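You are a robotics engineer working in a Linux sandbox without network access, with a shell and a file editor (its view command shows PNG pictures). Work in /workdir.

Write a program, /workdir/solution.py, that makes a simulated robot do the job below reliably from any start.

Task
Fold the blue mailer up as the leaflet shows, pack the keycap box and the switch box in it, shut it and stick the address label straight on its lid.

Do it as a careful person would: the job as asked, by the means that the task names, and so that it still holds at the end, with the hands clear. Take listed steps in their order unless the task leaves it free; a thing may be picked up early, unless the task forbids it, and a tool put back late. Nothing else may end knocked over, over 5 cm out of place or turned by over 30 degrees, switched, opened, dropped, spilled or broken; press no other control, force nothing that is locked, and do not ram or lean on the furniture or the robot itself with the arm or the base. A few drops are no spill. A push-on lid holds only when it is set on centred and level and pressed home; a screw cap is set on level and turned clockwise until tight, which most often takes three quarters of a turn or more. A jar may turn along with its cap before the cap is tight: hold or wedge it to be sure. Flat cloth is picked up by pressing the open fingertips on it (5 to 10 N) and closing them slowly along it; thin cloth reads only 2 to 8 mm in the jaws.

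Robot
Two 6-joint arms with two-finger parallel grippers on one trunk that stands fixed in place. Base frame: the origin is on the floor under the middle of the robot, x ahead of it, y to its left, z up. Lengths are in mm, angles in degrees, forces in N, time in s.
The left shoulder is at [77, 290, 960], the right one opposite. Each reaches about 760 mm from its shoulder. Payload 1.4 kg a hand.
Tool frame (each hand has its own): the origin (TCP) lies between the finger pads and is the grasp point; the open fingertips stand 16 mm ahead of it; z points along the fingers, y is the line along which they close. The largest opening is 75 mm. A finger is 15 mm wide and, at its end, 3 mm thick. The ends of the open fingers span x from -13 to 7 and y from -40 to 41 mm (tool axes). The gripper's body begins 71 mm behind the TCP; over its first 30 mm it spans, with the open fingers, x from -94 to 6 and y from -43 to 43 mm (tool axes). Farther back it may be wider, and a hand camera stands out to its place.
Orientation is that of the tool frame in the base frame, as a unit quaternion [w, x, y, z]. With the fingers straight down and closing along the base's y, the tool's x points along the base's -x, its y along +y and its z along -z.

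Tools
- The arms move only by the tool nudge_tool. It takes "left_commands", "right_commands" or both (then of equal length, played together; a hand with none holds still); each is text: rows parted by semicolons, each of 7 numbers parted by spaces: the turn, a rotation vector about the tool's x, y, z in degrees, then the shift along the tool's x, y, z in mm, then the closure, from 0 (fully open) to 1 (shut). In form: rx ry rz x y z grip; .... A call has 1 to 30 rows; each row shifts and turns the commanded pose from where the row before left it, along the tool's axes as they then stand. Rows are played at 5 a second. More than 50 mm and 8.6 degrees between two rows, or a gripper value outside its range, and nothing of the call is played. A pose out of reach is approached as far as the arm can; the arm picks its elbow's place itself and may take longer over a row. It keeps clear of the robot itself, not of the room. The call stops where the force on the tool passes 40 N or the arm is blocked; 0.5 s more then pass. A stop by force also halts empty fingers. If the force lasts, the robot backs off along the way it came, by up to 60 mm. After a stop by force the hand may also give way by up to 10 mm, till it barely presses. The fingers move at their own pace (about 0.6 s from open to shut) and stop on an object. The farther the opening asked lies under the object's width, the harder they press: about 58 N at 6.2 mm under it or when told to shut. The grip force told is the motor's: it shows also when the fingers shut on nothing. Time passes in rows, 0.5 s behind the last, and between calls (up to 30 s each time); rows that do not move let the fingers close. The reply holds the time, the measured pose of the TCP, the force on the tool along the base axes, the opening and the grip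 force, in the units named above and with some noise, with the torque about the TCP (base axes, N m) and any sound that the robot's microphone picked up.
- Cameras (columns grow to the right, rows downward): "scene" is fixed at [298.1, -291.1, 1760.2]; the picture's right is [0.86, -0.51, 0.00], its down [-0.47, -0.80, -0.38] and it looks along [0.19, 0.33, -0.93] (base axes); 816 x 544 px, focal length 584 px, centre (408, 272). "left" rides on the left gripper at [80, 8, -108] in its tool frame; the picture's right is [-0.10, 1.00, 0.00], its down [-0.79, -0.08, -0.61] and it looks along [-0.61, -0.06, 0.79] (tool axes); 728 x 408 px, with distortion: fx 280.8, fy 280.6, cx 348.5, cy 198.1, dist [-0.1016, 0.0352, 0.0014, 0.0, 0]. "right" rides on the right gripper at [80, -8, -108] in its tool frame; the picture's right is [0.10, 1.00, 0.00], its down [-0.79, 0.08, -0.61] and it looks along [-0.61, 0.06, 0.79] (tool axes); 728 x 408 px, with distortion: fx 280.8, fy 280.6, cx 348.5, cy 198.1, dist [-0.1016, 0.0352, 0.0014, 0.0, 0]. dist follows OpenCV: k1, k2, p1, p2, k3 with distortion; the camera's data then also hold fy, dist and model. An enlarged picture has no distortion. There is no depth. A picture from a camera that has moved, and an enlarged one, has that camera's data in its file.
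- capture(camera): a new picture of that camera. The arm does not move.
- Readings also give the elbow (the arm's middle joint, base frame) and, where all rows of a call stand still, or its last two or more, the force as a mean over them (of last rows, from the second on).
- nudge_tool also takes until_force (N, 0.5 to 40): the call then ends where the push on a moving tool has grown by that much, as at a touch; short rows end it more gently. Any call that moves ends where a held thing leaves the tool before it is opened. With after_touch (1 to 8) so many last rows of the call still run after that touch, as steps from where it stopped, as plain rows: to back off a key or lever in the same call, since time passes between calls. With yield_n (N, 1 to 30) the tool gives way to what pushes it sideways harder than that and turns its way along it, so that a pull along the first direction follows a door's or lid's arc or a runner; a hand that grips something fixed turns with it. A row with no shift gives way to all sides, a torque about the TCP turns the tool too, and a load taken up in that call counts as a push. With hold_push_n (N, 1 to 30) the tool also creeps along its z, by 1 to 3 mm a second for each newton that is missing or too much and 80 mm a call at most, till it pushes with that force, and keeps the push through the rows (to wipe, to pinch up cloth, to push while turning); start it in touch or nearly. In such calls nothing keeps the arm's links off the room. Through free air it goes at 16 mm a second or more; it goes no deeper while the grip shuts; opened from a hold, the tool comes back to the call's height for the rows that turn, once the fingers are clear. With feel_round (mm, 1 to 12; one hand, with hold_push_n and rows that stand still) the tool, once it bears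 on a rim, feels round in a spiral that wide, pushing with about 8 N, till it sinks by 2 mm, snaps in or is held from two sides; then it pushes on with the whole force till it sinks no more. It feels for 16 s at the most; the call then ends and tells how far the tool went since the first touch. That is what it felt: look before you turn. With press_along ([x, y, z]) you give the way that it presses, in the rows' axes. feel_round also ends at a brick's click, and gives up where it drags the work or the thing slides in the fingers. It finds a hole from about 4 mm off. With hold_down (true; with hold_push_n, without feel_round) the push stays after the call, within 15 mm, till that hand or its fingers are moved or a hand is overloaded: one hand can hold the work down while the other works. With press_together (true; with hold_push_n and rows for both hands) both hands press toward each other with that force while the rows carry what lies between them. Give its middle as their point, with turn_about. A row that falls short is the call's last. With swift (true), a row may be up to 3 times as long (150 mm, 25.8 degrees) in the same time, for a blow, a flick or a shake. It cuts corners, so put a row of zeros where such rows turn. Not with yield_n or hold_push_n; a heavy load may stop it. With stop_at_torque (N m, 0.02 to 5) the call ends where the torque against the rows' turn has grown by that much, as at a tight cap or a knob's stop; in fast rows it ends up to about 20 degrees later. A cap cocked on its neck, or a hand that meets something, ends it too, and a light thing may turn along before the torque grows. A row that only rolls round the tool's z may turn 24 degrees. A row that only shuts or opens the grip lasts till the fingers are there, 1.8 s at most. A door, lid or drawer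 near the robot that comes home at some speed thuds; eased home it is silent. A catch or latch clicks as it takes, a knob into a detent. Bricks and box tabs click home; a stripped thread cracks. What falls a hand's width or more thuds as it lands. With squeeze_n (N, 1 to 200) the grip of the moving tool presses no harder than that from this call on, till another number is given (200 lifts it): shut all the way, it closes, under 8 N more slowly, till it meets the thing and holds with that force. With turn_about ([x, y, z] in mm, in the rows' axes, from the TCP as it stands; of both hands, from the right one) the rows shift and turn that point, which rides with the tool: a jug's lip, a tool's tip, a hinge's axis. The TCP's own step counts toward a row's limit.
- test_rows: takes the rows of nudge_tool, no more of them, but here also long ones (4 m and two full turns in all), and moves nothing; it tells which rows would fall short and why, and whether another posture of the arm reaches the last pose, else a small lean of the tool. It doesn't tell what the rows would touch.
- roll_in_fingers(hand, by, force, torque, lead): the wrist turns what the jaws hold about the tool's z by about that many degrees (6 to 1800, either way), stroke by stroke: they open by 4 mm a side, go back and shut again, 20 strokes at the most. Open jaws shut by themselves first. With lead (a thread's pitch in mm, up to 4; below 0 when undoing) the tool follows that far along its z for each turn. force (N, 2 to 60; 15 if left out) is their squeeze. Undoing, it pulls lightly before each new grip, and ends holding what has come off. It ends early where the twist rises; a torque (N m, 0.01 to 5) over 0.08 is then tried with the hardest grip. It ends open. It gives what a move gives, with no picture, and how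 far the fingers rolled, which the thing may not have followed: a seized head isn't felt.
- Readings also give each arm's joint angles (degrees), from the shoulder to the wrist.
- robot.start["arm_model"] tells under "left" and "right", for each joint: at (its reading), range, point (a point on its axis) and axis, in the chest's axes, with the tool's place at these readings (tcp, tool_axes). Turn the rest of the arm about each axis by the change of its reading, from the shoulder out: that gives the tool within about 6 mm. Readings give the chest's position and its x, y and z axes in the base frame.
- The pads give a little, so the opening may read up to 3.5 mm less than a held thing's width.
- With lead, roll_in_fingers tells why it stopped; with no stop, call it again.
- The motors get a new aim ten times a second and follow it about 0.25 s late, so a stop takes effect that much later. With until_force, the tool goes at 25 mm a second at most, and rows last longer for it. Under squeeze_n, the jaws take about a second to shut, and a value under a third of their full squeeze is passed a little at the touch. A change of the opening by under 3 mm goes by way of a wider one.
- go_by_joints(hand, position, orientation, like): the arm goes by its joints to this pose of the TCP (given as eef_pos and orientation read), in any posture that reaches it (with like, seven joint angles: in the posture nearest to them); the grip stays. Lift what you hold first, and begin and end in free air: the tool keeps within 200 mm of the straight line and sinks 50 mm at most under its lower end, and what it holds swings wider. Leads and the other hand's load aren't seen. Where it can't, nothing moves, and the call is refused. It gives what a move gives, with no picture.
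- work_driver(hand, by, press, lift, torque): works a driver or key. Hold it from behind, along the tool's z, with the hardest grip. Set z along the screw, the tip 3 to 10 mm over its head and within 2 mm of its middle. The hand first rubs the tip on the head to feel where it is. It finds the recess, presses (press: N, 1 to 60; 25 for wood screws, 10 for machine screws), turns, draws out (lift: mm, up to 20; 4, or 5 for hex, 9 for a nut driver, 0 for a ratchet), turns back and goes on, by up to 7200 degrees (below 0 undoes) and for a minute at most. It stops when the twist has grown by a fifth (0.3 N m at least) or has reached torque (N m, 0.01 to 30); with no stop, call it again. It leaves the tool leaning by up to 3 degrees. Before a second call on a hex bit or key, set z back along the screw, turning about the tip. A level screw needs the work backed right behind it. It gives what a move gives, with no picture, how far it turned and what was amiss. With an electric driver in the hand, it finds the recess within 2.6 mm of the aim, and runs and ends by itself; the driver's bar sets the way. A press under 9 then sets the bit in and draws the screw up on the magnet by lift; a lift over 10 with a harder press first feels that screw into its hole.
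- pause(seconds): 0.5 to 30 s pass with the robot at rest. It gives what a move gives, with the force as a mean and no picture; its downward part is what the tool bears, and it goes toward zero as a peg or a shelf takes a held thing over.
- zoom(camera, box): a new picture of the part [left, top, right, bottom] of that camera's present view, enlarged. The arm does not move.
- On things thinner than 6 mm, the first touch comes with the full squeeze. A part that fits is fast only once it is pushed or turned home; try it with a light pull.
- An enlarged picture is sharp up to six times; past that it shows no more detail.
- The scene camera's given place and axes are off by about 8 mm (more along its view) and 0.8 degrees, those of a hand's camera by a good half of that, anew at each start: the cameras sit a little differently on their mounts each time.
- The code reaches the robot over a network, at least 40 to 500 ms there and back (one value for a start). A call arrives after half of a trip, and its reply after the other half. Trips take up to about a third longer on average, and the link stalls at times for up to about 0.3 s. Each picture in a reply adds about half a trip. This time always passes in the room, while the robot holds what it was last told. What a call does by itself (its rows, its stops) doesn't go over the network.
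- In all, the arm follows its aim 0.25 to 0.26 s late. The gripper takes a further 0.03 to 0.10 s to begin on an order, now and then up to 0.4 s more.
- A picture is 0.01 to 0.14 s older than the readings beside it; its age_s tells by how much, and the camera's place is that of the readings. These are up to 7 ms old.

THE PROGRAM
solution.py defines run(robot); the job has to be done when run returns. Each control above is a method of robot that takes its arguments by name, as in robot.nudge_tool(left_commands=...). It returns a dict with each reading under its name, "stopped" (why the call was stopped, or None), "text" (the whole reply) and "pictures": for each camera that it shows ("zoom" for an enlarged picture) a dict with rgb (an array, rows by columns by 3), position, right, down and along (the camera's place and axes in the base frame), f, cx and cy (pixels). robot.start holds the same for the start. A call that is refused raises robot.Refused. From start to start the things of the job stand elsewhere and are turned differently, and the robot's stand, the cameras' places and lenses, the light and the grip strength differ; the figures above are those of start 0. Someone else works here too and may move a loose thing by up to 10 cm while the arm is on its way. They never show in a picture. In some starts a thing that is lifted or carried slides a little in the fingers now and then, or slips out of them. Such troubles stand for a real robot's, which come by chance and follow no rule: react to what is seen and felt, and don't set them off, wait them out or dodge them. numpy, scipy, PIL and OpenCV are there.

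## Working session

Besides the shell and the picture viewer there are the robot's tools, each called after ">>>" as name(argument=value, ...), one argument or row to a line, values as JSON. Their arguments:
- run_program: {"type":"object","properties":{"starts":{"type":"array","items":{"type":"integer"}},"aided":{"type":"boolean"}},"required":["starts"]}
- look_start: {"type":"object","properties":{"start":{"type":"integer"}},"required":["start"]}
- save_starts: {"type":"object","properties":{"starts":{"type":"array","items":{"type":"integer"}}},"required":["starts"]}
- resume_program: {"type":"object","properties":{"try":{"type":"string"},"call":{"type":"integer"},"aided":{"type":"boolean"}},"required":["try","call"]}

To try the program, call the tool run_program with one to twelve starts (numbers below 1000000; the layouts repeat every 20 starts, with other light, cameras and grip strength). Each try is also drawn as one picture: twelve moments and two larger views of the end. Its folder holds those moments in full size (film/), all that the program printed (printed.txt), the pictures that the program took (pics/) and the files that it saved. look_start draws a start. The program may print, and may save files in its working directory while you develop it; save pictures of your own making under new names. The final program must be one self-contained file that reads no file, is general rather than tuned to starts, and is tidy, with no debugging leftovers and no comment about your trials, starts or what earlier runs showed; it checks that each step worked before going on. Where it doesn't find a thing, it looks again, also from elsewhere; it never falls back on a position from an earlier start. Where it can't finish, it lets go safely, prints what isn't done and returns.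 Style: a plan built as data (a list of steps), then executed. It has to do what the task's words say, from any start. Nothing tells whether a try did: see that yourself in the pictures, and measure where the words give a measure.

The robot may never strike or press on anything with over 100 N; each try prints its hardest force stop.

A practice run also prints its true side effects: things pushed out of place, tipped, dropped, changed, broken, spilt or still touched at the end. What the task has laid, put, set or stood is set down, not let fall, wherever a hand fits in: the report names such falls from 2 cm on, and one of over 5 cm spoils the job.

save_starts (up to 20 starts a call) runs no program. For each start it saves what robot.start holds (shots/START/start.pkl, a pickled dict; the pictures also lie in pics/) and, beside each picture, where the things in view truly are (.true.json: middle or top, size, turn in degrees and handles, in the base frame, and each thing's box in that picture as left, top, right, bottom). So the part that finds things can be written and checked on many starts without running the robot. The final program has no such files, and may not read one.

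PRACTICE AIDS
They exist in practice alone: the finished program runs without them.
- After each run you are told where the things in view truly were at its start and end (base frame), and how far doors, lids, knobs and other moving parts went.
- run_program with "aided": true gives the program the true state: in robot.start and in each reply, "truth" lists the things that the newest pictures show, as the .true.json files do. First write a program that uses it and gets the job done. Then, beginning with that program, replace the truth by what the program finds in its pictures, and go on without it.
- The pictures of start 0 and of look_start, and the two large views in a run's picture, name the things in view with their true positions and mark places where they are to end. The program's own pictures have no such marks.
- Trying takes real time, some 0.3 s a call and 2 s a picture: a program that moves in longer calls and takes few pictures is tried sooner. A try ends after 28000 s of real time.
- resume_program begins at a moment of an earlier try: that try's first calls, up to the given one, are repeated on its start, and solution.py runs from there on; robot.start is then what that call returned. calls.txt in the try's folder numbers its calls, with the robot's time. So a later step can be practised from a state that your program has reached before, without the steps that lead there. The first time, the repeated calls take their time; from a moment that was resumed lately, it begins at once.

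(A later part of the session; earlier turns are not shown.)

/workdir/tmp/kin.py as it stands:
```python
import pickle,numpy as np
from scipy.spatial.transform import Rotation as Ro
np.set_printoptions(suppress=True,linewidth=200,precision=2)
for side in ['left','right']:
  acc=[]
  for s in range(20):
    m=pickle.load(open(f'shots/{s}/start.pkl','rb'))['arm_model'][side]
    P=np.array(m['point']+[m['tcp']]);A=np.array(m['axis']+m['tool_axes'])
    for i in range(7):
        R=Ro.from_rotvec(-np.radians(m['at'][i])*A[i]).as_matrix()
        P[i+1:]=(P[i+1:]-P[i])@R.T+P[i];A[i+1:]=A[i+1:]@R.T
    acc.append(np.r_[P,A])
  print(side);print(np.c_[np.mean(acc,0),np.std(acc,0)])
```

View /workdir/tmp/b.png

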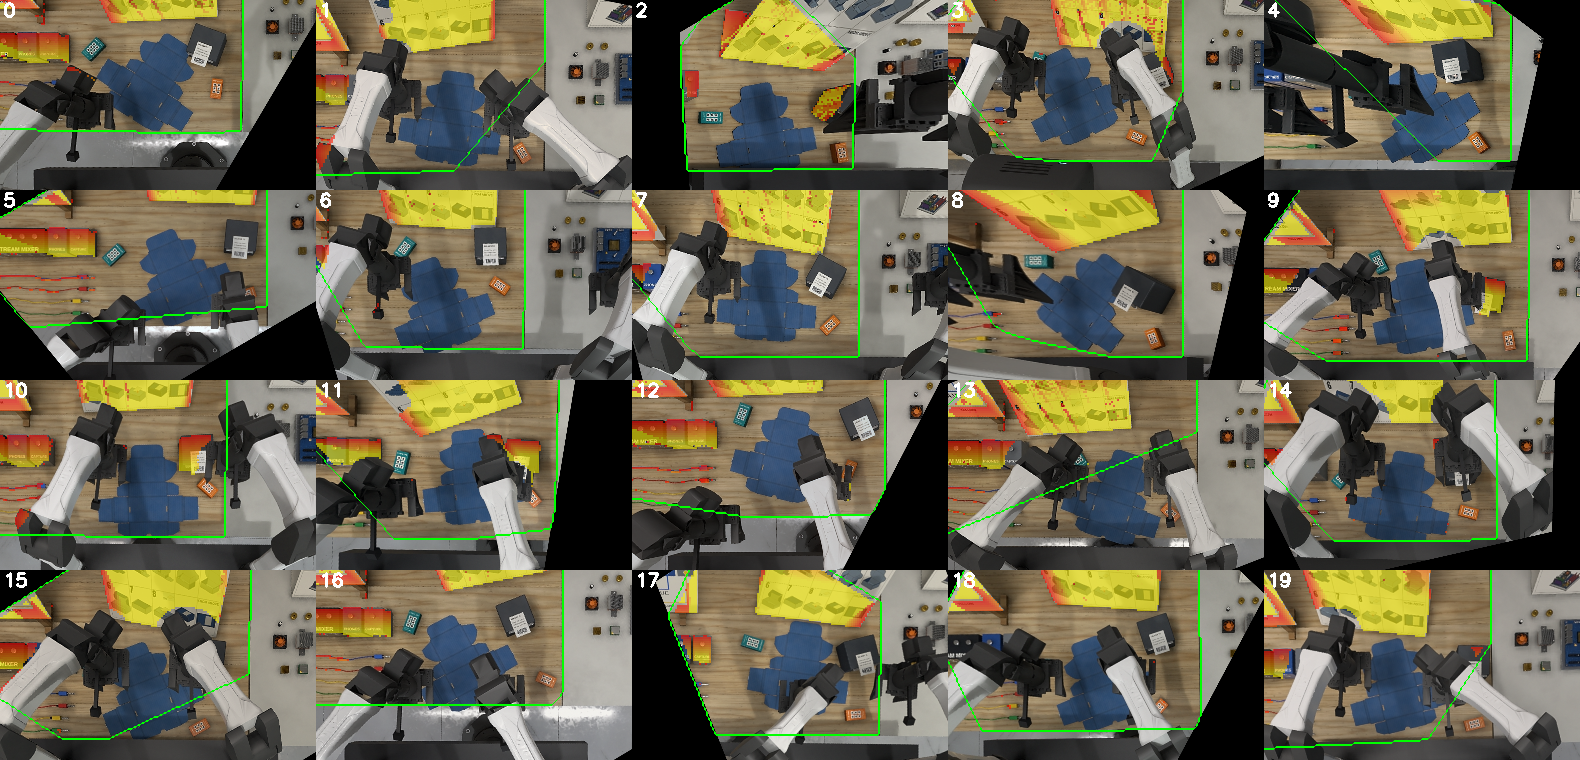

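```bash
cd /workdir; ls; wc -l src/*; cat mk; cat last; cat src/kin.py src/model.py
```

```text
__pycache__
last
mk
pics
runs
shots
solution.py
src
start0
tmp
    1 src/ORDER
  129 src/belief.py
  116 src/find.py
   45 src/job.py
  112 src/kin.py
   87 src/model.py
  210 src/motion.py
  132 src/room.py
   29 src/strokes.py
  184 src/vision.py
 1045 total
#!/bin/bash
cd /workdir; (for f in $(cat src/ORDER); do cat src/$f; done; cat tmp/dev.py "$@") > solution.py; python3 -m py_compile solution.py; date
#!/bin/bash
# show log of newest run, montage of pics whose number >= $1 into tmp/a.png
cd /workdir; d=$(ls -d runs/* | tail -1); echo $d; date; cat $d/log.txt | sed -E "s/ (${HIDE:-XX})=[-0-9na\/]+//g" | cut -c1-220
fs=$(ls $d/pics/*.png 2>/dev/null | grep -v "/000_" | tail -${1:-12}); [ -z "$fs" ] && fs=$d/film.png
python3 tmp/mont.py tmp/a.png ${2:-4} ${3:-400} $fs
import re

import numpy as np
import cv2
from scipy import ndimage
from scipy.spatial.distance import cdist
from scipy.spatial.transform import Rotation

# ---------------------------------------------------------------- poses

def unit(v):
    v = np.asarray(v, float)
    return v / np.linalg.norm(v)


def rot(rotvec_deg):
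    return cv2.Rodrigues(np.radians(np.asarray(rotvec_deg, float)))[0]


def rotvec(R):
    return np.degrees(Rotation.from_matrix(R).as_rotvec())


def pose(R=np.eye(3), p=(0, 0, 0)):
    T = np.eye(4)
    T[:3, :3], T[:3, 3] = R, p
    return T


def inv(T):
    return pose(T[:3, :3].T, -T[:3, :3].T @ T[:3, 3])


def apply(T, points):
    return np.asarray(points, float) @ T[:3, :3].T + T[:3, 3]


def hinge(point, axis, degrees):
    """The turn about a line, as a pose."""
    R = rot(np.asarray(axis, float) * degrees)
    return pose(R, np.asarray(point, float) - R @ point)


def blend(A, B, s):
    turn = rot(s * rotvec(A[:3, :3].T @ B[:3, :3]))
    return pose(A[:3, :3] @ turn, (1 - s) * A[:3, 3] + s * B[:3, 3])


def wrap(degrees, period=360.0):
    return (degrees + period / 2) % period - period / 2


# ---------------------------------------------------------------- arm kinematics

SIGN = {"left": 1, "right": -1}
OTHER = {"left": "right", "right": "left"}
JOINT_RANGE = np.array([[-148, 173], [-88, 118], [2, 175], [-88, 88], [2, 178], [-118, 118]], float)
CHEST_Z = 960.0


def chain(side):
    """Joint points, joint axes and the tool pose with all six joints at zero."""
    s = SIGN[side]
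    points = np.array([[60, 300, 0], [80, 300, 0], [80, 300, 264], [20, 300, 509], [20, 300, 583], [20, 300, 583]], float)
    axes = np.array([[0, 0, -s], [0, 1, 0], [0, 1, 0], [0, 1, 0], [-s, 0, 0], [0, 1, 0]], float)
    tool = pose(np.array([[1, 0, 0], [0, 0, s], [0, -s, 0]], float).T, (64, 133.7 * s, 583 + CHEST_Z))
    return points * (1, s, 1) + (0, 0, CHEST_Z), axes, tool


CHAIN = {side: chain(side) for side in SIGN}


def forward(side, q):
    """The tool pose, the joint points and the joint axes at joint angles q."""
    points, axes, tool = CHAIN[side]
    T, at, along = np.eye(4), [], []
    for point, axis, angle in zip(points, axes, q):
        at.append(apply(T, point))
        along.append(T[:3, :3] @ axis)
        T = T @ hinge(point, axis, angle)
    return T @ tool, np.array(at), np.array(along)


def inverse(side, T):
    """Joint angles for a tool pose, and the least room to a joint's limit in degrees (below 0: out of reach)."""
    s = SIGN[side]
    x, z = T[:3, 0], T[:3, 2]
    wrist = T[:3, 3] - 44 * x - 166.3 * z - (60, 300 * s, CHEST_Z)
    bearing = np.arctan2(wrist[1], wrist[0])
    out = np.array([np.cos(bearing), np.sin(bearing), 0])
    across = np.array([-out[1], out[0], 0])
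    pitch = np.arctan2(z @ out, z[2]) % (2 * np.pi)
    r, h = wrist @ out - 20 - 74 * np.sin(pitch), wrist[2] - 74 * np.cos(pitch)
    upper, fore, kink = 264.0, np.hypot(60, 245), np.arctan2(60, 245)
    cosine = (r * r + h * h - upper ** 2 - fore ** 2) / (2 * upper * fore)
    bend = np.arccos(np.clip(cosine, -1, 1))
    shoulder = np.arctan2(r, h) - np.arctan2(fore * np.sin(bend), upper + fore * np.cos(bend))
    x0 = out * np.cos(pitch) - np.array([0, 0, np.sin(pitch)])
    roll = np.arctan2(np.cross(x0, x) @ z, x0 @ x)
    q = np.degrees([-s * bearing, shoulder, bend + kink, pitch - shoulder - bend - kink,
                    np.arccos(np.clip(-s * (z @ across), -1, 1)), -s * roll])
    stretch = np.degrees(bend) - 12 if cosine < 1 else -12 - 100 * (cosine - 1)
    return q, min(stretch, (q - JOINT_RANGE[:, 0]).min(), (JOINT_RANGE[:, 1] - q).min())


def read_pose(reply, side):
    w, x, y, z = reply[side + "_orientation"]
    return pose(Rotation.from_quat([x, y, z, w]).as_matrix(), reply[side + "_eef_pos"])


def read_joints(reply, side):
    return np.delete(np.array(reply[side + "_joint angles"], float), 2)


# ---------------------------------------------------------------- the mailer's cut
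# Mailer frame: origin in the middle of the floor panel, x to the right, y to the back, z up.

CARD = 2.9


def both_halves(right_half):
    return right_half + [(-x, y) for x, y in right_half[::-1]]


def make_panels():
    """name: (parent, hinge point, hinge axis, outline), all as in the flat blank."""
    notch = [(10.5 * np.sin(a), -107.1 + 10.5 * np.cos(a)) for a in np.radians([12, 38, 64, 90])]
    corner = [(43.2 + 21 * np.cos(a), 233.7 + 21 * np.sin(a)) for a in np.radians([0, 22.5, 45, 67.5, 90])]
    panels = {
        "floor": (None, None, None, both_halves([(80.25, -50.5), (80.25, 50.5)])),
        "front": ("floor", (0, -50.5, 0), (-1, 0, 0), both_halves(notch + [(76.85, -107.1), (76.85, -50.5)])),
        "back": ("floor", (0, 50.5, 0), (1, 0, 0), both_halves([(76.85, 50.5), (76.85, 107.3)])),
        "lid": ("back", (0, 107.3, 0), (1, 0, 0), both_halves([(69.3, 107.3), (69.3, 204.7)])),
        "tuck": ("lid", (0, 204.7, 0), (1, 0, 0), both_halves([(64.2, 204.7)] + corner)),
    }
    ear = [(76.85, 53.4), (118.6, 53.4), (122.6, 57.5), (122.6, 88.6), (97.5, 103.2), (76.85, 104.4)]
    sided = {
        "front ear": ("front", 76.85, [(x, -y) for x, y in ear[::-1]]),
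        "back ear": ("back", 76.85, ear),
        "wing": ("lid", 69.1, [(69.1, 109.5), (76.8, 110.6), (82.4, 113.1), (91.5, 119.2), (100, 127.5),
                               (110.3, 140.5), (116, 150.4), (116, 180.9), (69.1, 197.8)]),
        "outer": ("floor", 80.25, [(80.25, -50.5), (85, -51.9), (137.3, -51.9), (137.3, 51.9), (85, 51.9), (80.25, 50.5)]),
        "top": ("outer", 137.3, [(137.3, -47.7), (144.05, -47.7), (144.05, 47.7), (137.3, 47.7)]),
        "inner": ("top", 144.05, [(144.05, -47.7), (197.9, -44.5), (197.9, -10.3), (200.9, -7.7),
                                  (200.9, 7.7), (197.9, 10.3), (197.9, 44.5), (144.05, 47.7)]),
    }
    for side, s in (("left", -1), ("right", 1)):
        for name, (parent, x, outline) in sided.items():
            parent = f"{side} {parent}" if parent in sided else parent
            panels[f"{side} {name}"] = (parent, (s * x, 0, 0), (0, -s, 0), [(s * u, v) for u, v in outline[::s]])
    return panels


PANELS = make_panels()
CREASES = [name for name in PANELS if name != "floor"]


def panel_poses(angles):
    """For each panel, the pose that takes its flat points to their folded place."""
    poses = {}
    for name, (parent, point, axis, _) in PANELS.items():
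        poses[name] = poses[parent] @ hinge(point, axis, angles.get(name, 0.0)) if parent else np.eye(4)
    return poses


def draw_blank():
    """A map of the flat blank in cells of half a millimetre; each holds its panel's number."""
    cells = np.full((1200, 1200), 255, np.uint8)
    for number, panel in enumerate(PANELS.values()):
        cv2.fillPoly(cells, [np.round(np.array(panel[3]) * 2 + 600).astype(np.int32)], number)
    return cells


BLANK = draw_blank()


def panel_at(points):
    cells = np.clip(points[..., :2] * 2 + 600.5, 0, 1199).astype(int)
    return BLANK[cells[..., 1], cells[..., 0]]


def edge_samples(outline, step=5.0):
    """Pairs of points on both faces along an anticlockwise outline, the edge's direction, and whether it is a cut."""
    points, tangents = [], []
    for a, b in zip(np.array(outline), np.roll(outline, -1, axis=0)):
        count = max(1, round(np.linalg.norm(b - a) / step))
        for s in (np.arange(count) + 0.5) / count:
            for z in (-CARD / 2, CARD / 2):
                points.append([*(a + s * (b - a)), z])
                tangents.append([*unit(b - a), 0])
    return np.array(points), np.array(tangents), panel_at(points + np.cross(tangents, (0, 0, 1))) == 255


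EDGES = {name: edge_samples(panel[3]) for name, panel in PANELS.items()}


def card_points(angles):
    """Points spread along all edges of the mailer."""
    return np.concatenate([apply(P, EDGES[name][0][::6]) for name, P in panel_poses(angles).items()])
```

```bash
cd /workdir; cat src/vision.py src/find.py
```

```text
# ---------------------------------------------------------------- pictures

WOOD = np.array([140.0, 120.0, 90.0])    # pictures are balanced so that the table has this colour


class View:
    """A picture with its lens; points are given in the camera's own frame."""

    def __init__(self, name, picture, q=None, gain=1.0):
        self.name, self.q = name, q
        self.rgb = (np.asarray(picture["rgb"]) * gain).astype(np.float32)
        self.told = pose(Rotation.from_matrix(np.c_[picture["right"], picture["down"], picture["along"]]).as_matrix(),
                         picture["position"])
        self.focal = np.array([picture["f"], picture.get("fy", picture["f"])])
        self.centre = np.array([picture["cx"], picture["cy"]]) - 0.5
        self.dist = np.asarray(picture.get("dist", np.zeros(5)), float)
        self.size = np.array(self.rgb.shape[1::-1])
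        self.open = np.ones(self.rgb.shape[:2], np.uint8)

    def project(self, points):
        points = np.asarray(points, float)
        xy = np.clip(points[..., :2] / np.maximum(points[..., 2:], 1.0), -3, 3)
        x, y = xy[..., 0], xy[..., 1]
        k1, k2, p1, p2, k3 = self.dist
        r2 = np.minimum(x * x + y * y, 3.5)
        radial = 1 + r2 * (k1 + r2 * (k2 + r2 * k3))
        bent = np.stack([x * radial + 2 * p1 * x * y + p2 * (r2 + 2 * x * x),
                         y * radial + 2 * p2 * x * y + p1 * (r2 + 2 * y * y)], -1)
        return bent * self.focal + self.centre

    def sample(self, pixels, image=None):
        pixels = pixels.astype(np.float32)
        return cv2.remap(self.rgb if image is None else image, pixels[..., 0], pixels[..., 1], cv2.INTER_LINEAR)

    def shows(self, pixels):
        return self.sample(pixels, self.open) > 0

    def cover(self, middles, radii):
        """Mark what lies behind these balls as hidden."""
        ahead = middles[:, 2] > radii + 20
        for pixel, radius in zip(self.project(middles[ahead]), radii[ahead] * self.focal[0] / middles[ahead, 2]):
            cv2.circle(self.open, (int(pixel[0]), int(pixel[1])), int(radius) + 1, 0, -1)


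def chroma(rgb):
    """Logarithms of blue over red and of blue over green."""
    logs = np.log(rgb + 4.0)
    return logs[..., 2] - logs[..., 0], logs[..., 2] - logs[..., 1]


def is_blue(rgb):
    over_red, over_green = chroma(rgb)
    return (over_red > 0.42) & (over_green > 0.17)


def is_wood(rgb):
    over_red, over_green = chroma(rgb)
    return (over_red < -0.2) & (over_red > -1.0) & (over_green < -0.13) & (over_green - over_red < 0.4)


def is_teal(rgb):
    over_red, over_green = chroma(rgb)
    return (over_red - over_green > 0.4) & (over_green < 0.17) & (over_green > -0.3)


def is_orange(rgb):
    over_red, over_green = chroma(rgb)
    return (over_green - over_red > 0.38) & (over_red < -0.8)


def is_white(rgb):
    return (np.abs(chroma(rgb)[0]) < 0.25) & (rgb[..., 2] > 1.15 * WOOD[2])


def face_depths(eye, rays, poses):
    """For each panel, the multiple of each ray at which it meets the panel's near face; inf where it misses."""
    depths = []
    for number, P in enumerate(poses.values()):
        start, along = (eye - P[:3, 3]) @ P[:3, :3], rays @ P[:3, :3]
        depth = (np.sign(start[2]) * CARD / 2 - start[2]) / (along[..., 2] + 1e-9)
        depths.append(np.where((depth > 0) & (panel_at(start + depth[..., None] * along) == number), depth, np.inf))
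    return np.array(depths)


def outline_points(view, T, angles, parts=tuple(PANELS)):
    """The edge samples at which the camera should see blue card end, against the table or a cut edge.

    Gives their indices among the parts' samples, their pixels and the normals that point away from the blue.
    """
    poses, eye = panel_poses(angles), inv(T)[:3, 3]
    points = np.concatenate([apply(poses[name], EDGES[name][0]) for name in parts])
    tangents = np.concatenate([EDGES[name][1] @ poses[name][:3, :3].T for name in parts])
    cut = np.concatenate([EDGES[name][2] for name in parts])
    owner = np.repeat([list(PANELS).index(name) for name in parts], [len(EDGES[name][2]) for name in parts])
    rays = points - eye
    distance = np.linalg.norm(rays, axis=1)
    pixel = np.maximum(distance / view.focal[0], 0.3)
    across = np.cross(tangents, rays)
    square = np.linalg.norm(across, axis=1) / distance
    across /= (square * distance + 1e-9)[:, None]
    thickness = np.repeat(points[1::2] - points[::2], 2, axis=0)
    to_twin = (thickness * across).sum(1) * np.tile([1, -1], len(points) // 2)
    across *= np.where(to_twin < 0, -1, 1)[:, None]
    cut_shows = cut & ((np.cross(tangents, thickness) * rays).sum(1) < 0)

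    depths = face_depths(eye, rays + np.array([-5, -2, 2, 5])[:, None, None] * pixel[:, None] * across, poses)
    blue = np.isfinite(depths).any(0)
    depths[owner, :, np.arange(len(points))] = np.inf
    hidden = (1 - depths.min((0, 1))) * distance > 5
    on_cut = cut_shows & blue[:2].all(0) & ((np.abs(to_twin) > 3 * pixel) | ~blue[2:].any(0))
    on_rim = ~cut_shows & ~blue[:2].any(0) & (blue[3] | ~cut)

    here = view.project(apply(T, points))
    keep = np.flatnonzero((on_cut | on_rim) & ~hidden & (square > 0.3) & view.shows(here[None])[0])
    normals = view.project(apply(T, (points + across * np.where(on_cut, 1, -1)[:, None])[keep])) - here[keep]
    return keep, here[keep], normals / (np.linalg.norm(normals, axis=1, keepdims=True) + 1e-9)


def find_edges(view, pixels, normals, reach):
    """How far along each normal the nearest step from blue to brown lies; nan where there is none."""
    if not len(pixels):
        return np.zeros(0)
    steps = np.arange(-reach - 4, reach + 4.1, 0.5)
    line = pixels[:, None] + steps[:, None] * normals[:, None]
    line = sum(view.sample(line + aside * normals[:, None, ::-1] * (1, -1)) for aside in (-3, 0, 3)) / 3
    blue, brown, red = is_blue(line), chroma(line)[0] < -0.18, line[..., 0]
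    count = len(steps) - 16

    def part(values, shift):
        return values[:, 8 + shift:8 + shift + count]

    low, mid, high = (part(red, shift + 2) - part(red, shift - 2) for shift in (-1, 0, 1))
    good = ((part(blue, -8) | part(blue, -5)) & (part(brown, 8) | part(brown, 5) | part(brown, 3)) & (mid >= low) & (mid > high)
            & (mid > 0.3 * (part(red, 7) - part(red, -7))) & (mid > 8))
    shifts = steps[8:8 + count] + 0.25 * (high - low) / np.maximum(2 * mid - low - high, 1e-3)
    best = np.where(good, np.abs(shifts), np.inf).argmin(1)
    rows = np.arange(len(pixels))
    return np.where(good[rows, best], shifts[rows, best], np.nan)


def fit_outline(view, model, count, reaches):
    """Fit so many parameters with standard normal priors, so that the model's edges meet the picture's.

    model(x) gives the mailer's pose in the camera and the creases' angles.
    Gives x, its covariance, and for each edge sample whether it fits.
    """
    x = np.zeros(count)
    for reach in reaches:
        chosen, pixels, normals = outline_points(view, *model(x))
        targets = pixels + find_edges(view, pixels, normals, reach)[:, None] * normals

        def misses(x):
            T, angles = model(x)
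            points = np.concatenate([apply(T @ P, EDGES[name][0]) for name, P in panel_poses(angles).items()])
            return np.nan_to_num(((view.project(points[chosen]) - targets) * normals).sum(1), nan=1e3)

        miss = misses(x)
        J = np.stack([(misses(x + 0.01 * e) - miss) / 0.01 for e in np.eye(count)], 1)
        dx = np.zeros(count)
        for scale in np.array([1, 0.6, 0.4, 0.3, 0.25, 0.25]) * reach:
            weight = 1 / (1 + ((miss + J @ dx) / scale) ** 2) ** 2 / (2 * scale) ** 2
            H = J.T @ (J * weight[:, None]) + np.eye(count)
            dx = -np.linalg.solve(H, J.T @ (weight * miss) + x)
        x = x + dx
    return x, np.linalg.inv(H), np.abs(misses(x)) < 2


def scan_crease(view, T, angles, crease, candidates):
    """The candidate angle at which most edges of a panel and its ears are found; None if too few are at any."""
    parts = [name for name in PANELS if name == crease or name.endswith(crease + " ear")]
    reach = max(2, round(1.5 * view.focal[0] / np.linalg.norm(T[:3, 3])))
    scores = []
    for angle in candidates:
        found = np.isfinite(find_edges(view, *outline_points(view, T, {**angles, crease: angle}, parts)[1:], reach))
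        scores.append(found.sum() - 0.4 * (~found).sum())
    smooth = np.convolve(scores, (0.25, 0.5, 0.25), "same")
    return candidates[smooth.argmax()] if max(scores) >= 4 else None


def twist(x):
    """A small pose from a shift and a rotation vector."""
    return pose(rot(x[3:6]), x[:3])


# ---------------------------------------------------------------- finding things

BOXES = {"keycap box": ((46, 86, 17), is_teal), "switch box": ((42, 76, 17), is_orange)}
LABEL = (56, 80)
FEEDER = (120, 118, 75)
LABEL_TO_FEEDER = 43.0
WORKSPACE = (440.0, 10.0, -90.0)


def rectangle(width, depth, y=0.0, z=0.0):
    return np.array([(-1, -1, 0), (1, -1, 0), (1, 1, 0), (-1, 1, 0)]) * (width / 2, depth / 2, 0) + (0, y, z)


def cuboid(size):
    """The corners of a box that hangs below its frame's origin."""
    return np.r_[rectangle(*size[:2]), rectangle(*size[:2], z=-size[2])]


def plan_view(view, T, half, cell):
    """The picture redrawn on the xy plane of a pose in the camera (rows along y, columns along x), and where it is open."""
    y, x = np.mgrid[-half:half + 1, -half:half + 1] * cell
    points = apply(T, np.stack([x, y, 0 * x], -1))
    pixels = view.project(points)
    pixels[points[..., 2] < 0.45 * np.linalg.norm(points, axis=-1)] = -10
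    return view.sample(pixels), view.shows(pixels)


def search(view, camera, guess, evidence, shapes, span, turns, cell, rim, ground=None):
    """Slide and turn a thing in the plane of a guessed pose till it best matches the picture.

    evidence(rgb) is above 0 on the thing and below 0 off it; it is weighed on the shapes and on a rim or ground round them.
    Gives the pose and the match, which is 1 at best.
    """
    eye = apply(inv(guess), camera[:3, 3])

    def seen(shape, turn):
        points = shape @ rot((0, 0, turn)).T
        return (eye + (points - eye) * eye[2] / (eye[2] - points[:, 2:]))[:, :2] / cell

    everything = np.concatenate(shapes + ([] if ground is None else [ground]))
    width, slack = int(rim / cell + 0.5), int(span / cell)
    size = int(max(np.abs(seen(everything, turn)).max() for turn in turns)) + width + 1
    image, shown = plan_view(view, inv(camera) @ guess, size + slack, cell)
    weights = (evidence(image) * shown).astype(np.float32)
    best = (-np.inf,)
    for turn in turns:
        inside = np.zeros((2 * size + 1, 2 * size + 1), np.float32)
        for shape in shapes:
            cv2.fillConvexPoly(inside, cv2.convexHull(np.int32((seen(shape, turn) + size) * 16)), 1.0, shift=4)
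        around = cv2.dilate(inside, np.ones((2 * width + 1, 2 * width + 1)))
        if ground is not None:
            cv2.fillConvexPoly(around, np.int32(seen(ground, turn) + size), 1.0)
        around = np.maximum(around - inside, 0)
        match = cv2.matchTemplate(weights, (inside / inside.sum() - around / around.sum()) / 2, cv2.TM_CCORR)
        row, column = np.unravel_index(match.argmax(), match.shape)
        best = max(best, (match.max(), (column - slack) * cell, (row - slack) * cell, turn))
    return guess @ pose(rot((0, 0, best[3])), (best[1], best[2], 0)), best[0]


def refine(view, camera, guess, evidence, shapes):
    return search(view, camera, guess, evidence, shapes, 10, np.arange(-7, 8), 0.7, 5)


def find_mailer(view, camera, guess, angles, span, turns):
    shapes = [apply(P, EDGES[name][0]) for name, P in panel_poses(angles).items()]
    return search(view, camera, guess, lambda rgb: 1.0 * is_blue(rgb) - is_wood(rgb), shapes, span, turns, 5.0, 15)


def find_box(view, camera, guess, name, span):
    """The pose of a box's top and the match."""
    size, coloured = BOXES[name]

    def evidence(rgb):
        mask = coloured(rgb).astype(np.uint8)
        for contour in cv2.findContours(mask, cv2.RETR_EXTERNAL, cv2.CHAIN_APPROX_SIMPLE)[0]:
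            cv2.fillConvexPoly(mask, cv2.convexHull(contour), 1)
        return 2.0 * mask - 1

    rough = search(view, camera, guess, evidence, [cuboid(size)], span, np.arange(-90, 90, 7.5), 3.0, 9)[0]
    return refine(view, camera, rough, evidence, [cuboid(size)])


def find_label(view, camera, guess, span, turns, on_feeder=False):
    """The pose of the label and the match."""
    ground = rectangle(*FEEDER[:2], y=LABEL_TO_FEEDER) if on_feeder else None

    def paper(rgb):
        return np.where(is_white(rgb), 1.0, np.where(is_wood(rgb), -0.5, -1.0))

    def shine(rgb):
        return np.log(cv2.morphologyEx(rgb.min(-1), cv2.MORPH_CLOSE, np.ones((7, 7))) / WOOD[2] + 0.5)

    rough, match = search(view, camera, guess, paper, [rectangle(*LABEL)], span, turns, 3.0, 9, ground)
    return refine(view, camera, rough, lambda rgb: shine(rgb) - 0.5, [rectangle(*LABEL)])[0], match


def find_fingertip(view, near, up):
    """The pixel of a dark fingertip's apex in front of blue card, near a guess; None if it isn't plain."""
    scale = view.focal[0] / 150
    across = np.array([-up[1], up[0]])
    along, aside = np.arange(-22, 14, 0.1), np.arange(-18, 18, 0.1)
    pixels = near + scale * (along[:, None, None] * up + aside[None, :, None] * across)
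    patch = cv2.GaussianBlur(view.sample(pixels), (0, 0), 1.5)
    blueness = patch[..., 2] - patch[..., 0]
    finger = chroma(patch)[0] < 0.62 * np.median(chroma(patch[-100:])[0])
    _, blobs = cv2.connectedComponents(cv2.morphologyEx(finger.astype(np.uint8), cv2.MORPH_OPEN, np.ones((7, 7))))
    roots = blobs[0][blobs[0] > 0]
    if not len(roots) or np.median(blueness[-100:]) < 15:
        return None
    rows, columns = np.nonzero(blobs == np.bincount(roots).argmax())
    end = rows > rows.max() - 15
    if rows.max() > len(along) - 10 or np.ptp(columns[end]) > 50:
        return None
    return pixels[rows.max(), int(round(columns[end].mean()))]
```

```bash
cd /workdir; cat src/belief.py src/room.py
```

```text
# ---------------------------------------------------------------- what is known of the robot and the mailer

TABLE_Z = 740.0
LINK_MASSES = (1.2, 0.9, 0.45, 0.4, 0.6)


def standing(site, height=CARD / 2):
    """The level pose over the table at a site: x, y and yaw."""
    return pose(rot((0, 0, site[2])), (site[0], site[1], TABLE_Z + height))


def site_of(T):
    return np.array([T[0, 3], T[1, 3], np.degrees(np.arctan2(T[1, 0], T[0, 0]))])


def gravity_torque(side, q):
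    T, at, along = forward(side, q)
    places = np.array([(at[1] + at[2]) / 2, (at[2] + at[3]) / 2, (at[3] + at[4]) / 2, at[4], apply(T, (-44, 0, -90))])
    weights = np.outer(LINK_MASSES, (0, 0, -9.81e-3))
    return np.array([0.0] + [np.cross(places[j - 1:] - at[j], weights[j - 1:]).sum(0) @ along[j] for j in range(1, 6)])


class Belief:
    """A Kalman filter over the errors of the arms and cameras, the mailer's place and its creases' angles."""

    def __init__(self):
        blocks = {"scene": ([0] * 6, [9, 9, 12, 0.8, 0.8, 0.8]), "mailer": ([0] * 3, [30, 30, 6])}
        blocks.update({name: ([0], [0.05]) for name in CREASES})
        for side in SIGN:
            blocks[side + " offset"] = ([0] * 6, [1.2, 1.2, 1.2, 2, 2, 2])
            blocks[side + " sag"] = ([0, 0.05, 0.25, 0.2, 0, 0], [0.01, 0.1, 0.2, 0.5, 0.5, 0.01])
            blocks[side + " base"] = ([0] * 6, [5, 5, 4, 0.4, 0.4, 0.1])
            blocks[side + " mount"] = ([0] * 6, [4, 4, 6, 0.4, 0.4, 0.4])
        ends = np.cumsum([len(mean) for mean, _ in blocks.values()])
        self.index = {name: np.arange(end - len(blocks[name][0]), end) for name, end in zip(blocks, ends)}
        self.x = np.concatenate([mean for mean, _ in blocks.values()]).astype(float)
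        self.P = np.diag(np.concatenate([spread for _, spread in blocks.values()]) ** 2)

    def get(self, name, x=None):
        return (self.x if x is None else x)[self.index[name]]

    def expect(self, name, mean, spread):
        """Forget what was known of a block and put this guess in its place."""
        i = self.index[name]
        self.x[i] = mean
        self.P[i, :] = self.P[:, i] = 0
        self.P[i, i] = np.square(spread)

    def loosen(self, name, spread):
        i = self.index[name]
        self.P[i, i] += np.square(spread)

    def spread(self, name):
        return np.sqrt(self.P[self.index[name], self.index[name]])

    def mailer(self, x=None):
        return standing(self.get("mailer", x))

    def angles(self, x=None):
        return {name: self.get(name, x)[0] for name in CREASES}

    def base(self, side, x=None):
        foot = pose(p=CHAIN[side][0][0])
        return foot @ twist(self.get(side + " base", x)) @ inv(foot)

    def bend(self, side, torque, x=None):
        return self.get(side + " offset", x) + self.get(side + " sag", x) * torque

    def tool(self, side, q, x=None, torque=None):
        """The true tool pose at the joint readings q."""
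        torque = gravity_torque(side, q) if torque is None else torque
        return self.base(side, x) @ forward(side, q + self.bend(side, torque, x))[0]

    def joints(self, side, T):
        """The joint readings at which the tool truly is at T."""
        q = inverse(side, inv(self.base(side)) @ T)[0]
        return q - self.bend(side, gravity_torque(side, q))

    def camera(self, view):
        """A function from the state to the true pose of the camera that took a picture."""
        name, q = view.name, view.q
        if name == "scene":
            return lambda x=None: view.told @ twist(self.get("scene", x))
        mount, torque = inv(forward(name, q)[0]) @ view.told, gravity_torque(name, q)
        return lambda x=None: self.tool(name, q, x, torque) @ mount @ twist(self.get(name + " mount", x))

    def jacobian(self, measure):
        here = measure(self.x)
        return np.stack([(measure(self.x + 0.01 * e) - here) / 0.01 for e in np.eye(len(self.x))], 1)

    def observe(self, miss, noise):
        """Take in that miss(state) is zero but for noise."""
        H = self.jacobian(miss)
        gain = self.P @ H.T @ np.linalg.inv(H @ self.P @ H.T + np.eye(len(H)) * noise ** 2)
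        self.x = self.x - gain @ miss(self.x)
        self.P = self.P - gain @ H @ self.P

    def see_mailer(self, view):
        """Fit the mailer to a picture. The fit is taken in, and True is given, if enough of its edges were found."""
        camera = self.camera(view)
        T = inv(camera()) @ self.mailer()
        loose = [crease for crease in CREASES if self.spread(crease) > 0.3]
        creases = np.array([self.index[crease][0] for crease in loose], int)

        def measure(x):
            D = inv(T) @ inv(camera(x)) @ self.mailer(x)
            return np.r_[D[:3, 3], rotvec(D[:3, :3]), (x - self.x)[creases]]

        H = self.jacobian(measure)
        play = [0.2] * 3 + [0.1] * 3 if view.name == "scene" else [0.6] * 3 + [0.2] * 3
        S = H @ self.P @ H.T + np.diag(np.square(play + [0.02] * len(loose)))
        L, angles = np.linalg.cholesky(S), self.angles()

        def model(u):
            y = L @ u
            return T @ twist(y), {**angles, **dict(zip(loose, self.x[creases] + y[6:]))}

        doubt = 2.5 * np.sqrt(np.diag(S)).max() * view.focal[0] / np.linalg.norm(T[:3, 3])
        reaches = [reach for reach in (60, 45, 32, 22, 14, 8) if reach < 1.5 * doubt] + [5, 3]
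        u, cov, self.fits = fit_outline(view, model, len(S), reaches)
        if self.fits.sum() < max(30, 0.5 * len(self.fits)):
            return False
        gain = self.P @ H.T @ np.linalg.inv(S)
        self.x = self.x + gain @ L @ u
        self.P = self.P - gain @ (S - L @ cov @ L.T) @ gain.T
        self.P = (self.P + self.P.T) / 2
        return True


# ---------------------------------------------------------------- keeping clear

class Block:
    """A box-shaped thing: the pose of its middle and its size."""

    def __init__(self, T, size):
        self.T, self.size = T, np.asarray(size, float)

    def distance(self, points):
        beyond = np.abs(apply(inv(self.T), points)) - self.size / 2
        return np.linalg.norm(np.maximum(beyond, 0), axis=-1) + np.minimum(beyond.max(-1), 0)

    def balls(self):
        """Balls that cover a flat block."""
        x, y = self.size[:2] / 2 - 7
        return np.array([(*apply(self.T, (u, v, 0)), 13.0) for u in np.linspace(-x, x, 3) for v in np.linspace(-y, y, 5)])


TABLE = Block(pose(p=(500, 0, TABLE_Z - 100)), (2000, 2000, 200))
TRUNK = [Block(pose(p=(0, 0, 840)), (322, 800, 120)), Block(pose(p=(-40, 0, 1300)), (90, 90, 900))]


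class Clutter:
    """The table's top, and all on it that isn't bare wood, as high as one picture allows it to be."""

    HALF, CELL, LAYERS = 85, 8.0, 32

    def __init__(self, view, camera, known):
        self.frame = standing(WORKSPACE, 0)
        planes = [inv(camera) @ self.frame @ pose(p=(0, 0, layer * self.CELL)) for layer in range(self.LAYERS)]
        image, shown = plan_view(view, planes[0], self.HALF, self.CELL)
        wood = cv2.morphologyEx((is_wood(image) & (chroma(image)[0] < -0.3) & shown).astype(np.uint8), cv2.MORPH_OPEN, np.ones((3, 3)))
        _, blobs, stats, _ = cv2.connectedComponentsWithStats(wood)
        top = np.zeros_like(wood)
        cv2.fillConvexPoly(top, cv2.convexHull(cv2.findNonZero(wood * (stats[blobs, cv2.CC_STAT_AREA] > 100))), 1)
        self.inland = (ndimage.distance_transform_edt(top) - ndimage.distance_transform_edt(1 - top)) * self.CELL
        for points in known:
            outline = cv2.convexHull(np.int32(view.project(apply(inv(camera), points))))
            cv2.drawContours(view.open, [outline], 0, 0, -1)
            cv2.drawContours(view.open, [outline], 0, 0, 9)
        layers = [plan_view(view, plane, self.HALF, self.CELL) for plane in planes]
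        filled = np.logical_and.accumulate([~is_wood(image) & (shown | (layer > 0)) for layer, (image, shown) in enumerate(layers)])
        self.gaps = (ndimage.distance_transform_edt(~(filled & (self.inland > 20))) - 0.5) * self.CELL

    def cells(self, points):
        return np.moveaxis(apply(inv(self.frame), points)[..., ::-1] / self.CELL + (0, self.HALF, self.HALF), -1, 0)

    def distance(self, points):
        above = np.maximum(points[..., 2] - TABLE_Z - self.LAYERS * self.CELL, 0)
        return ndimage.map_coordinates(self.gaps, self.cells(points), order=1, mode="nearest") + above

    def support(self, points):
        """How far inside the table's edge points lie."""
        return ndimage.map_coordinates(self.inland, self.cells(points)[1:], order=1, mode="nearest")


def panel_blocks(T, angles):
    blocks = []
    for name, P in panel_poses(angles).items():
        low, high = np.min(PANELS[name][3], 0), np.max(PANELS[name][3], 0)
        blocks.append(Block(T @ P @ pose(p=(*(low + high) / 2, 0)), (*(high - low), CARD)))
    return blocks


def make_hand():
    """Balls that fill the hand: x, y, z, radius, and the way they move as the jaws open."""
    finger = [(2, -6, 2, 2), (10, -14, 2, 3), (19, -22, 2.5, 4), (28, -30, 3.3, 4), (37, -38, 5, 4), (47, -47, 7.5, 4), (64, -88, 11.5, 5)]
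    balls = [(x, s * r, 16 - back, r, s) for back, end, r, count in finger for x in np.linspace(end + r, 6 - r, count) for s in (-1, 1)]
    balls += [(x, y, z, 14, 0) for x in (-82, -57, -31, -6) for y in (-31, 0, 31) for z in (-72, -90)]
    balls += [(x, 0, -104, 10, 0) for x in (20, 40, 60)] + [(81, 0, -109, 21, 0)] + [(-44, 0, z, 31, 0) for z in (-115, -140, -166)]
    return np.array(balls, float)


HAND = make_hand()
NO_LOAD = np.zeros((0, 4))


def arm_balls(side, q, opening, load=NO_LOAD):
    """The balls (x, y, z, radius) that fill a hand, its load, its wrist and its forearm."""
    T, at, along = forward(side, q)
    fore, out = unit(at[3] - at[2]), along[4] * SIGN[side]
    hand_balls = apply(T, HAND[:, :3] + np.outer(HAND[:, 4], (0, opening / 2, 0)))
    wrist = [at[3], at[4] + 61 * out, at[3] + 0.18 * (at[4] - at[3]) + 36 * out]
    forearm = at[3] + np.outer(np.arange(40, 221, 30), 0.14 * np.cross(fore, along[2]) - fore)
    return np.c_[np.r_[apply(T, load[:, :3]), hand_balls, wrist, forearm], np.r_[load[:, 3], HAND[:, 3], 54, 37, 34, [35] * 7]]


def shading_balls(side, q, opening):
    """Balls that cover all of an arm, as a camera sees it."""
    at = forward(side, q)[1]
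    links = [(*(a + s * (b - a)), r) for a, b, r in ((at[1], at[2], 62), (at[2], at[3], 50)) for s in np.linspace(0, 1, 6)]
    return np.r_[arm_balls(side, q, opening) + (0, 0, 0, 5), links]


def clearance(balls, blocks, other=None):
    """The least gap from an arm's balls to the blocks and to the other arm's balls."""
    middles, radii = balls[..., :3], balls[..., 3]
    gaps = [(block.distance(middles) - radii).min(-1) for block in blocks]
    if other is not None:
        gaps.append(((cdist(middles.reshape(-1, 3), other[:, :3]) - other[:, 3]).min(-1).reshape(radii.shape) - radii).min(-1) - 10)
    return np.min(gaps, 0)


def route(side, start, end, openings, load, blocks, other):
    """Joint angles to pass on a clear way from start to end; None if no such way is found."""
    gap = lambda q: min(clearance(arm_balls(side, q, opening, load), blocks, other) for opening in openings)
    least = min(gap(start), gap(end), 18) - 3

    def clear(a, b):
        shares = np.linspace(0, 1, int(np.abs(b - a).max() / 2.5) + 2)
        ways = ([arm_balls(side, a + s * (b - a), opening, load) for s in part for opening in openings] for part in (shares[::4], shares))
        return all(clearance(np.array(way), blocks, other).min() > least for way in ways)

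    if clear(start, end):
        return [end]
    random = np.random.default_rng(0)
    trees = [[start]], [[end]]
    for attempt in range(400):
        grown, far = trees[attempt % 2], trees[1 - attempt % 2]
        branch, spread = grown[random.integers(len(grown))], min(25 + attempt, 90)
        T = blend(forward(side, branch[-1])[0], forward(side, far[0][0])[0], max(0, random.uniform(-0.5, 0.6)))
        shift = spread * (random.normal(size=3) * 0.8 + (-0.2, 0.5 * SIGN[side], 0.9))
        q, margin = inverse(side, pose(p=shift) @ T @ pose(rot(random.normal(size=3) * spread / 8)))
        if margin < 5 or gap(q) < least + 8 or not clear(branch[-1], q):
            continue
        grown.append(branch + [q])
        for meeting in sorted(far, key=lambda way: np.abs(way[-1] - q).max() + 15 * len(way))[:3]:
            if clear(q, meeting[-1]):
                return (grown[-1] + meeting[::-1])[::1 - 2 * (attempt % 2)][1:]
    return None
```

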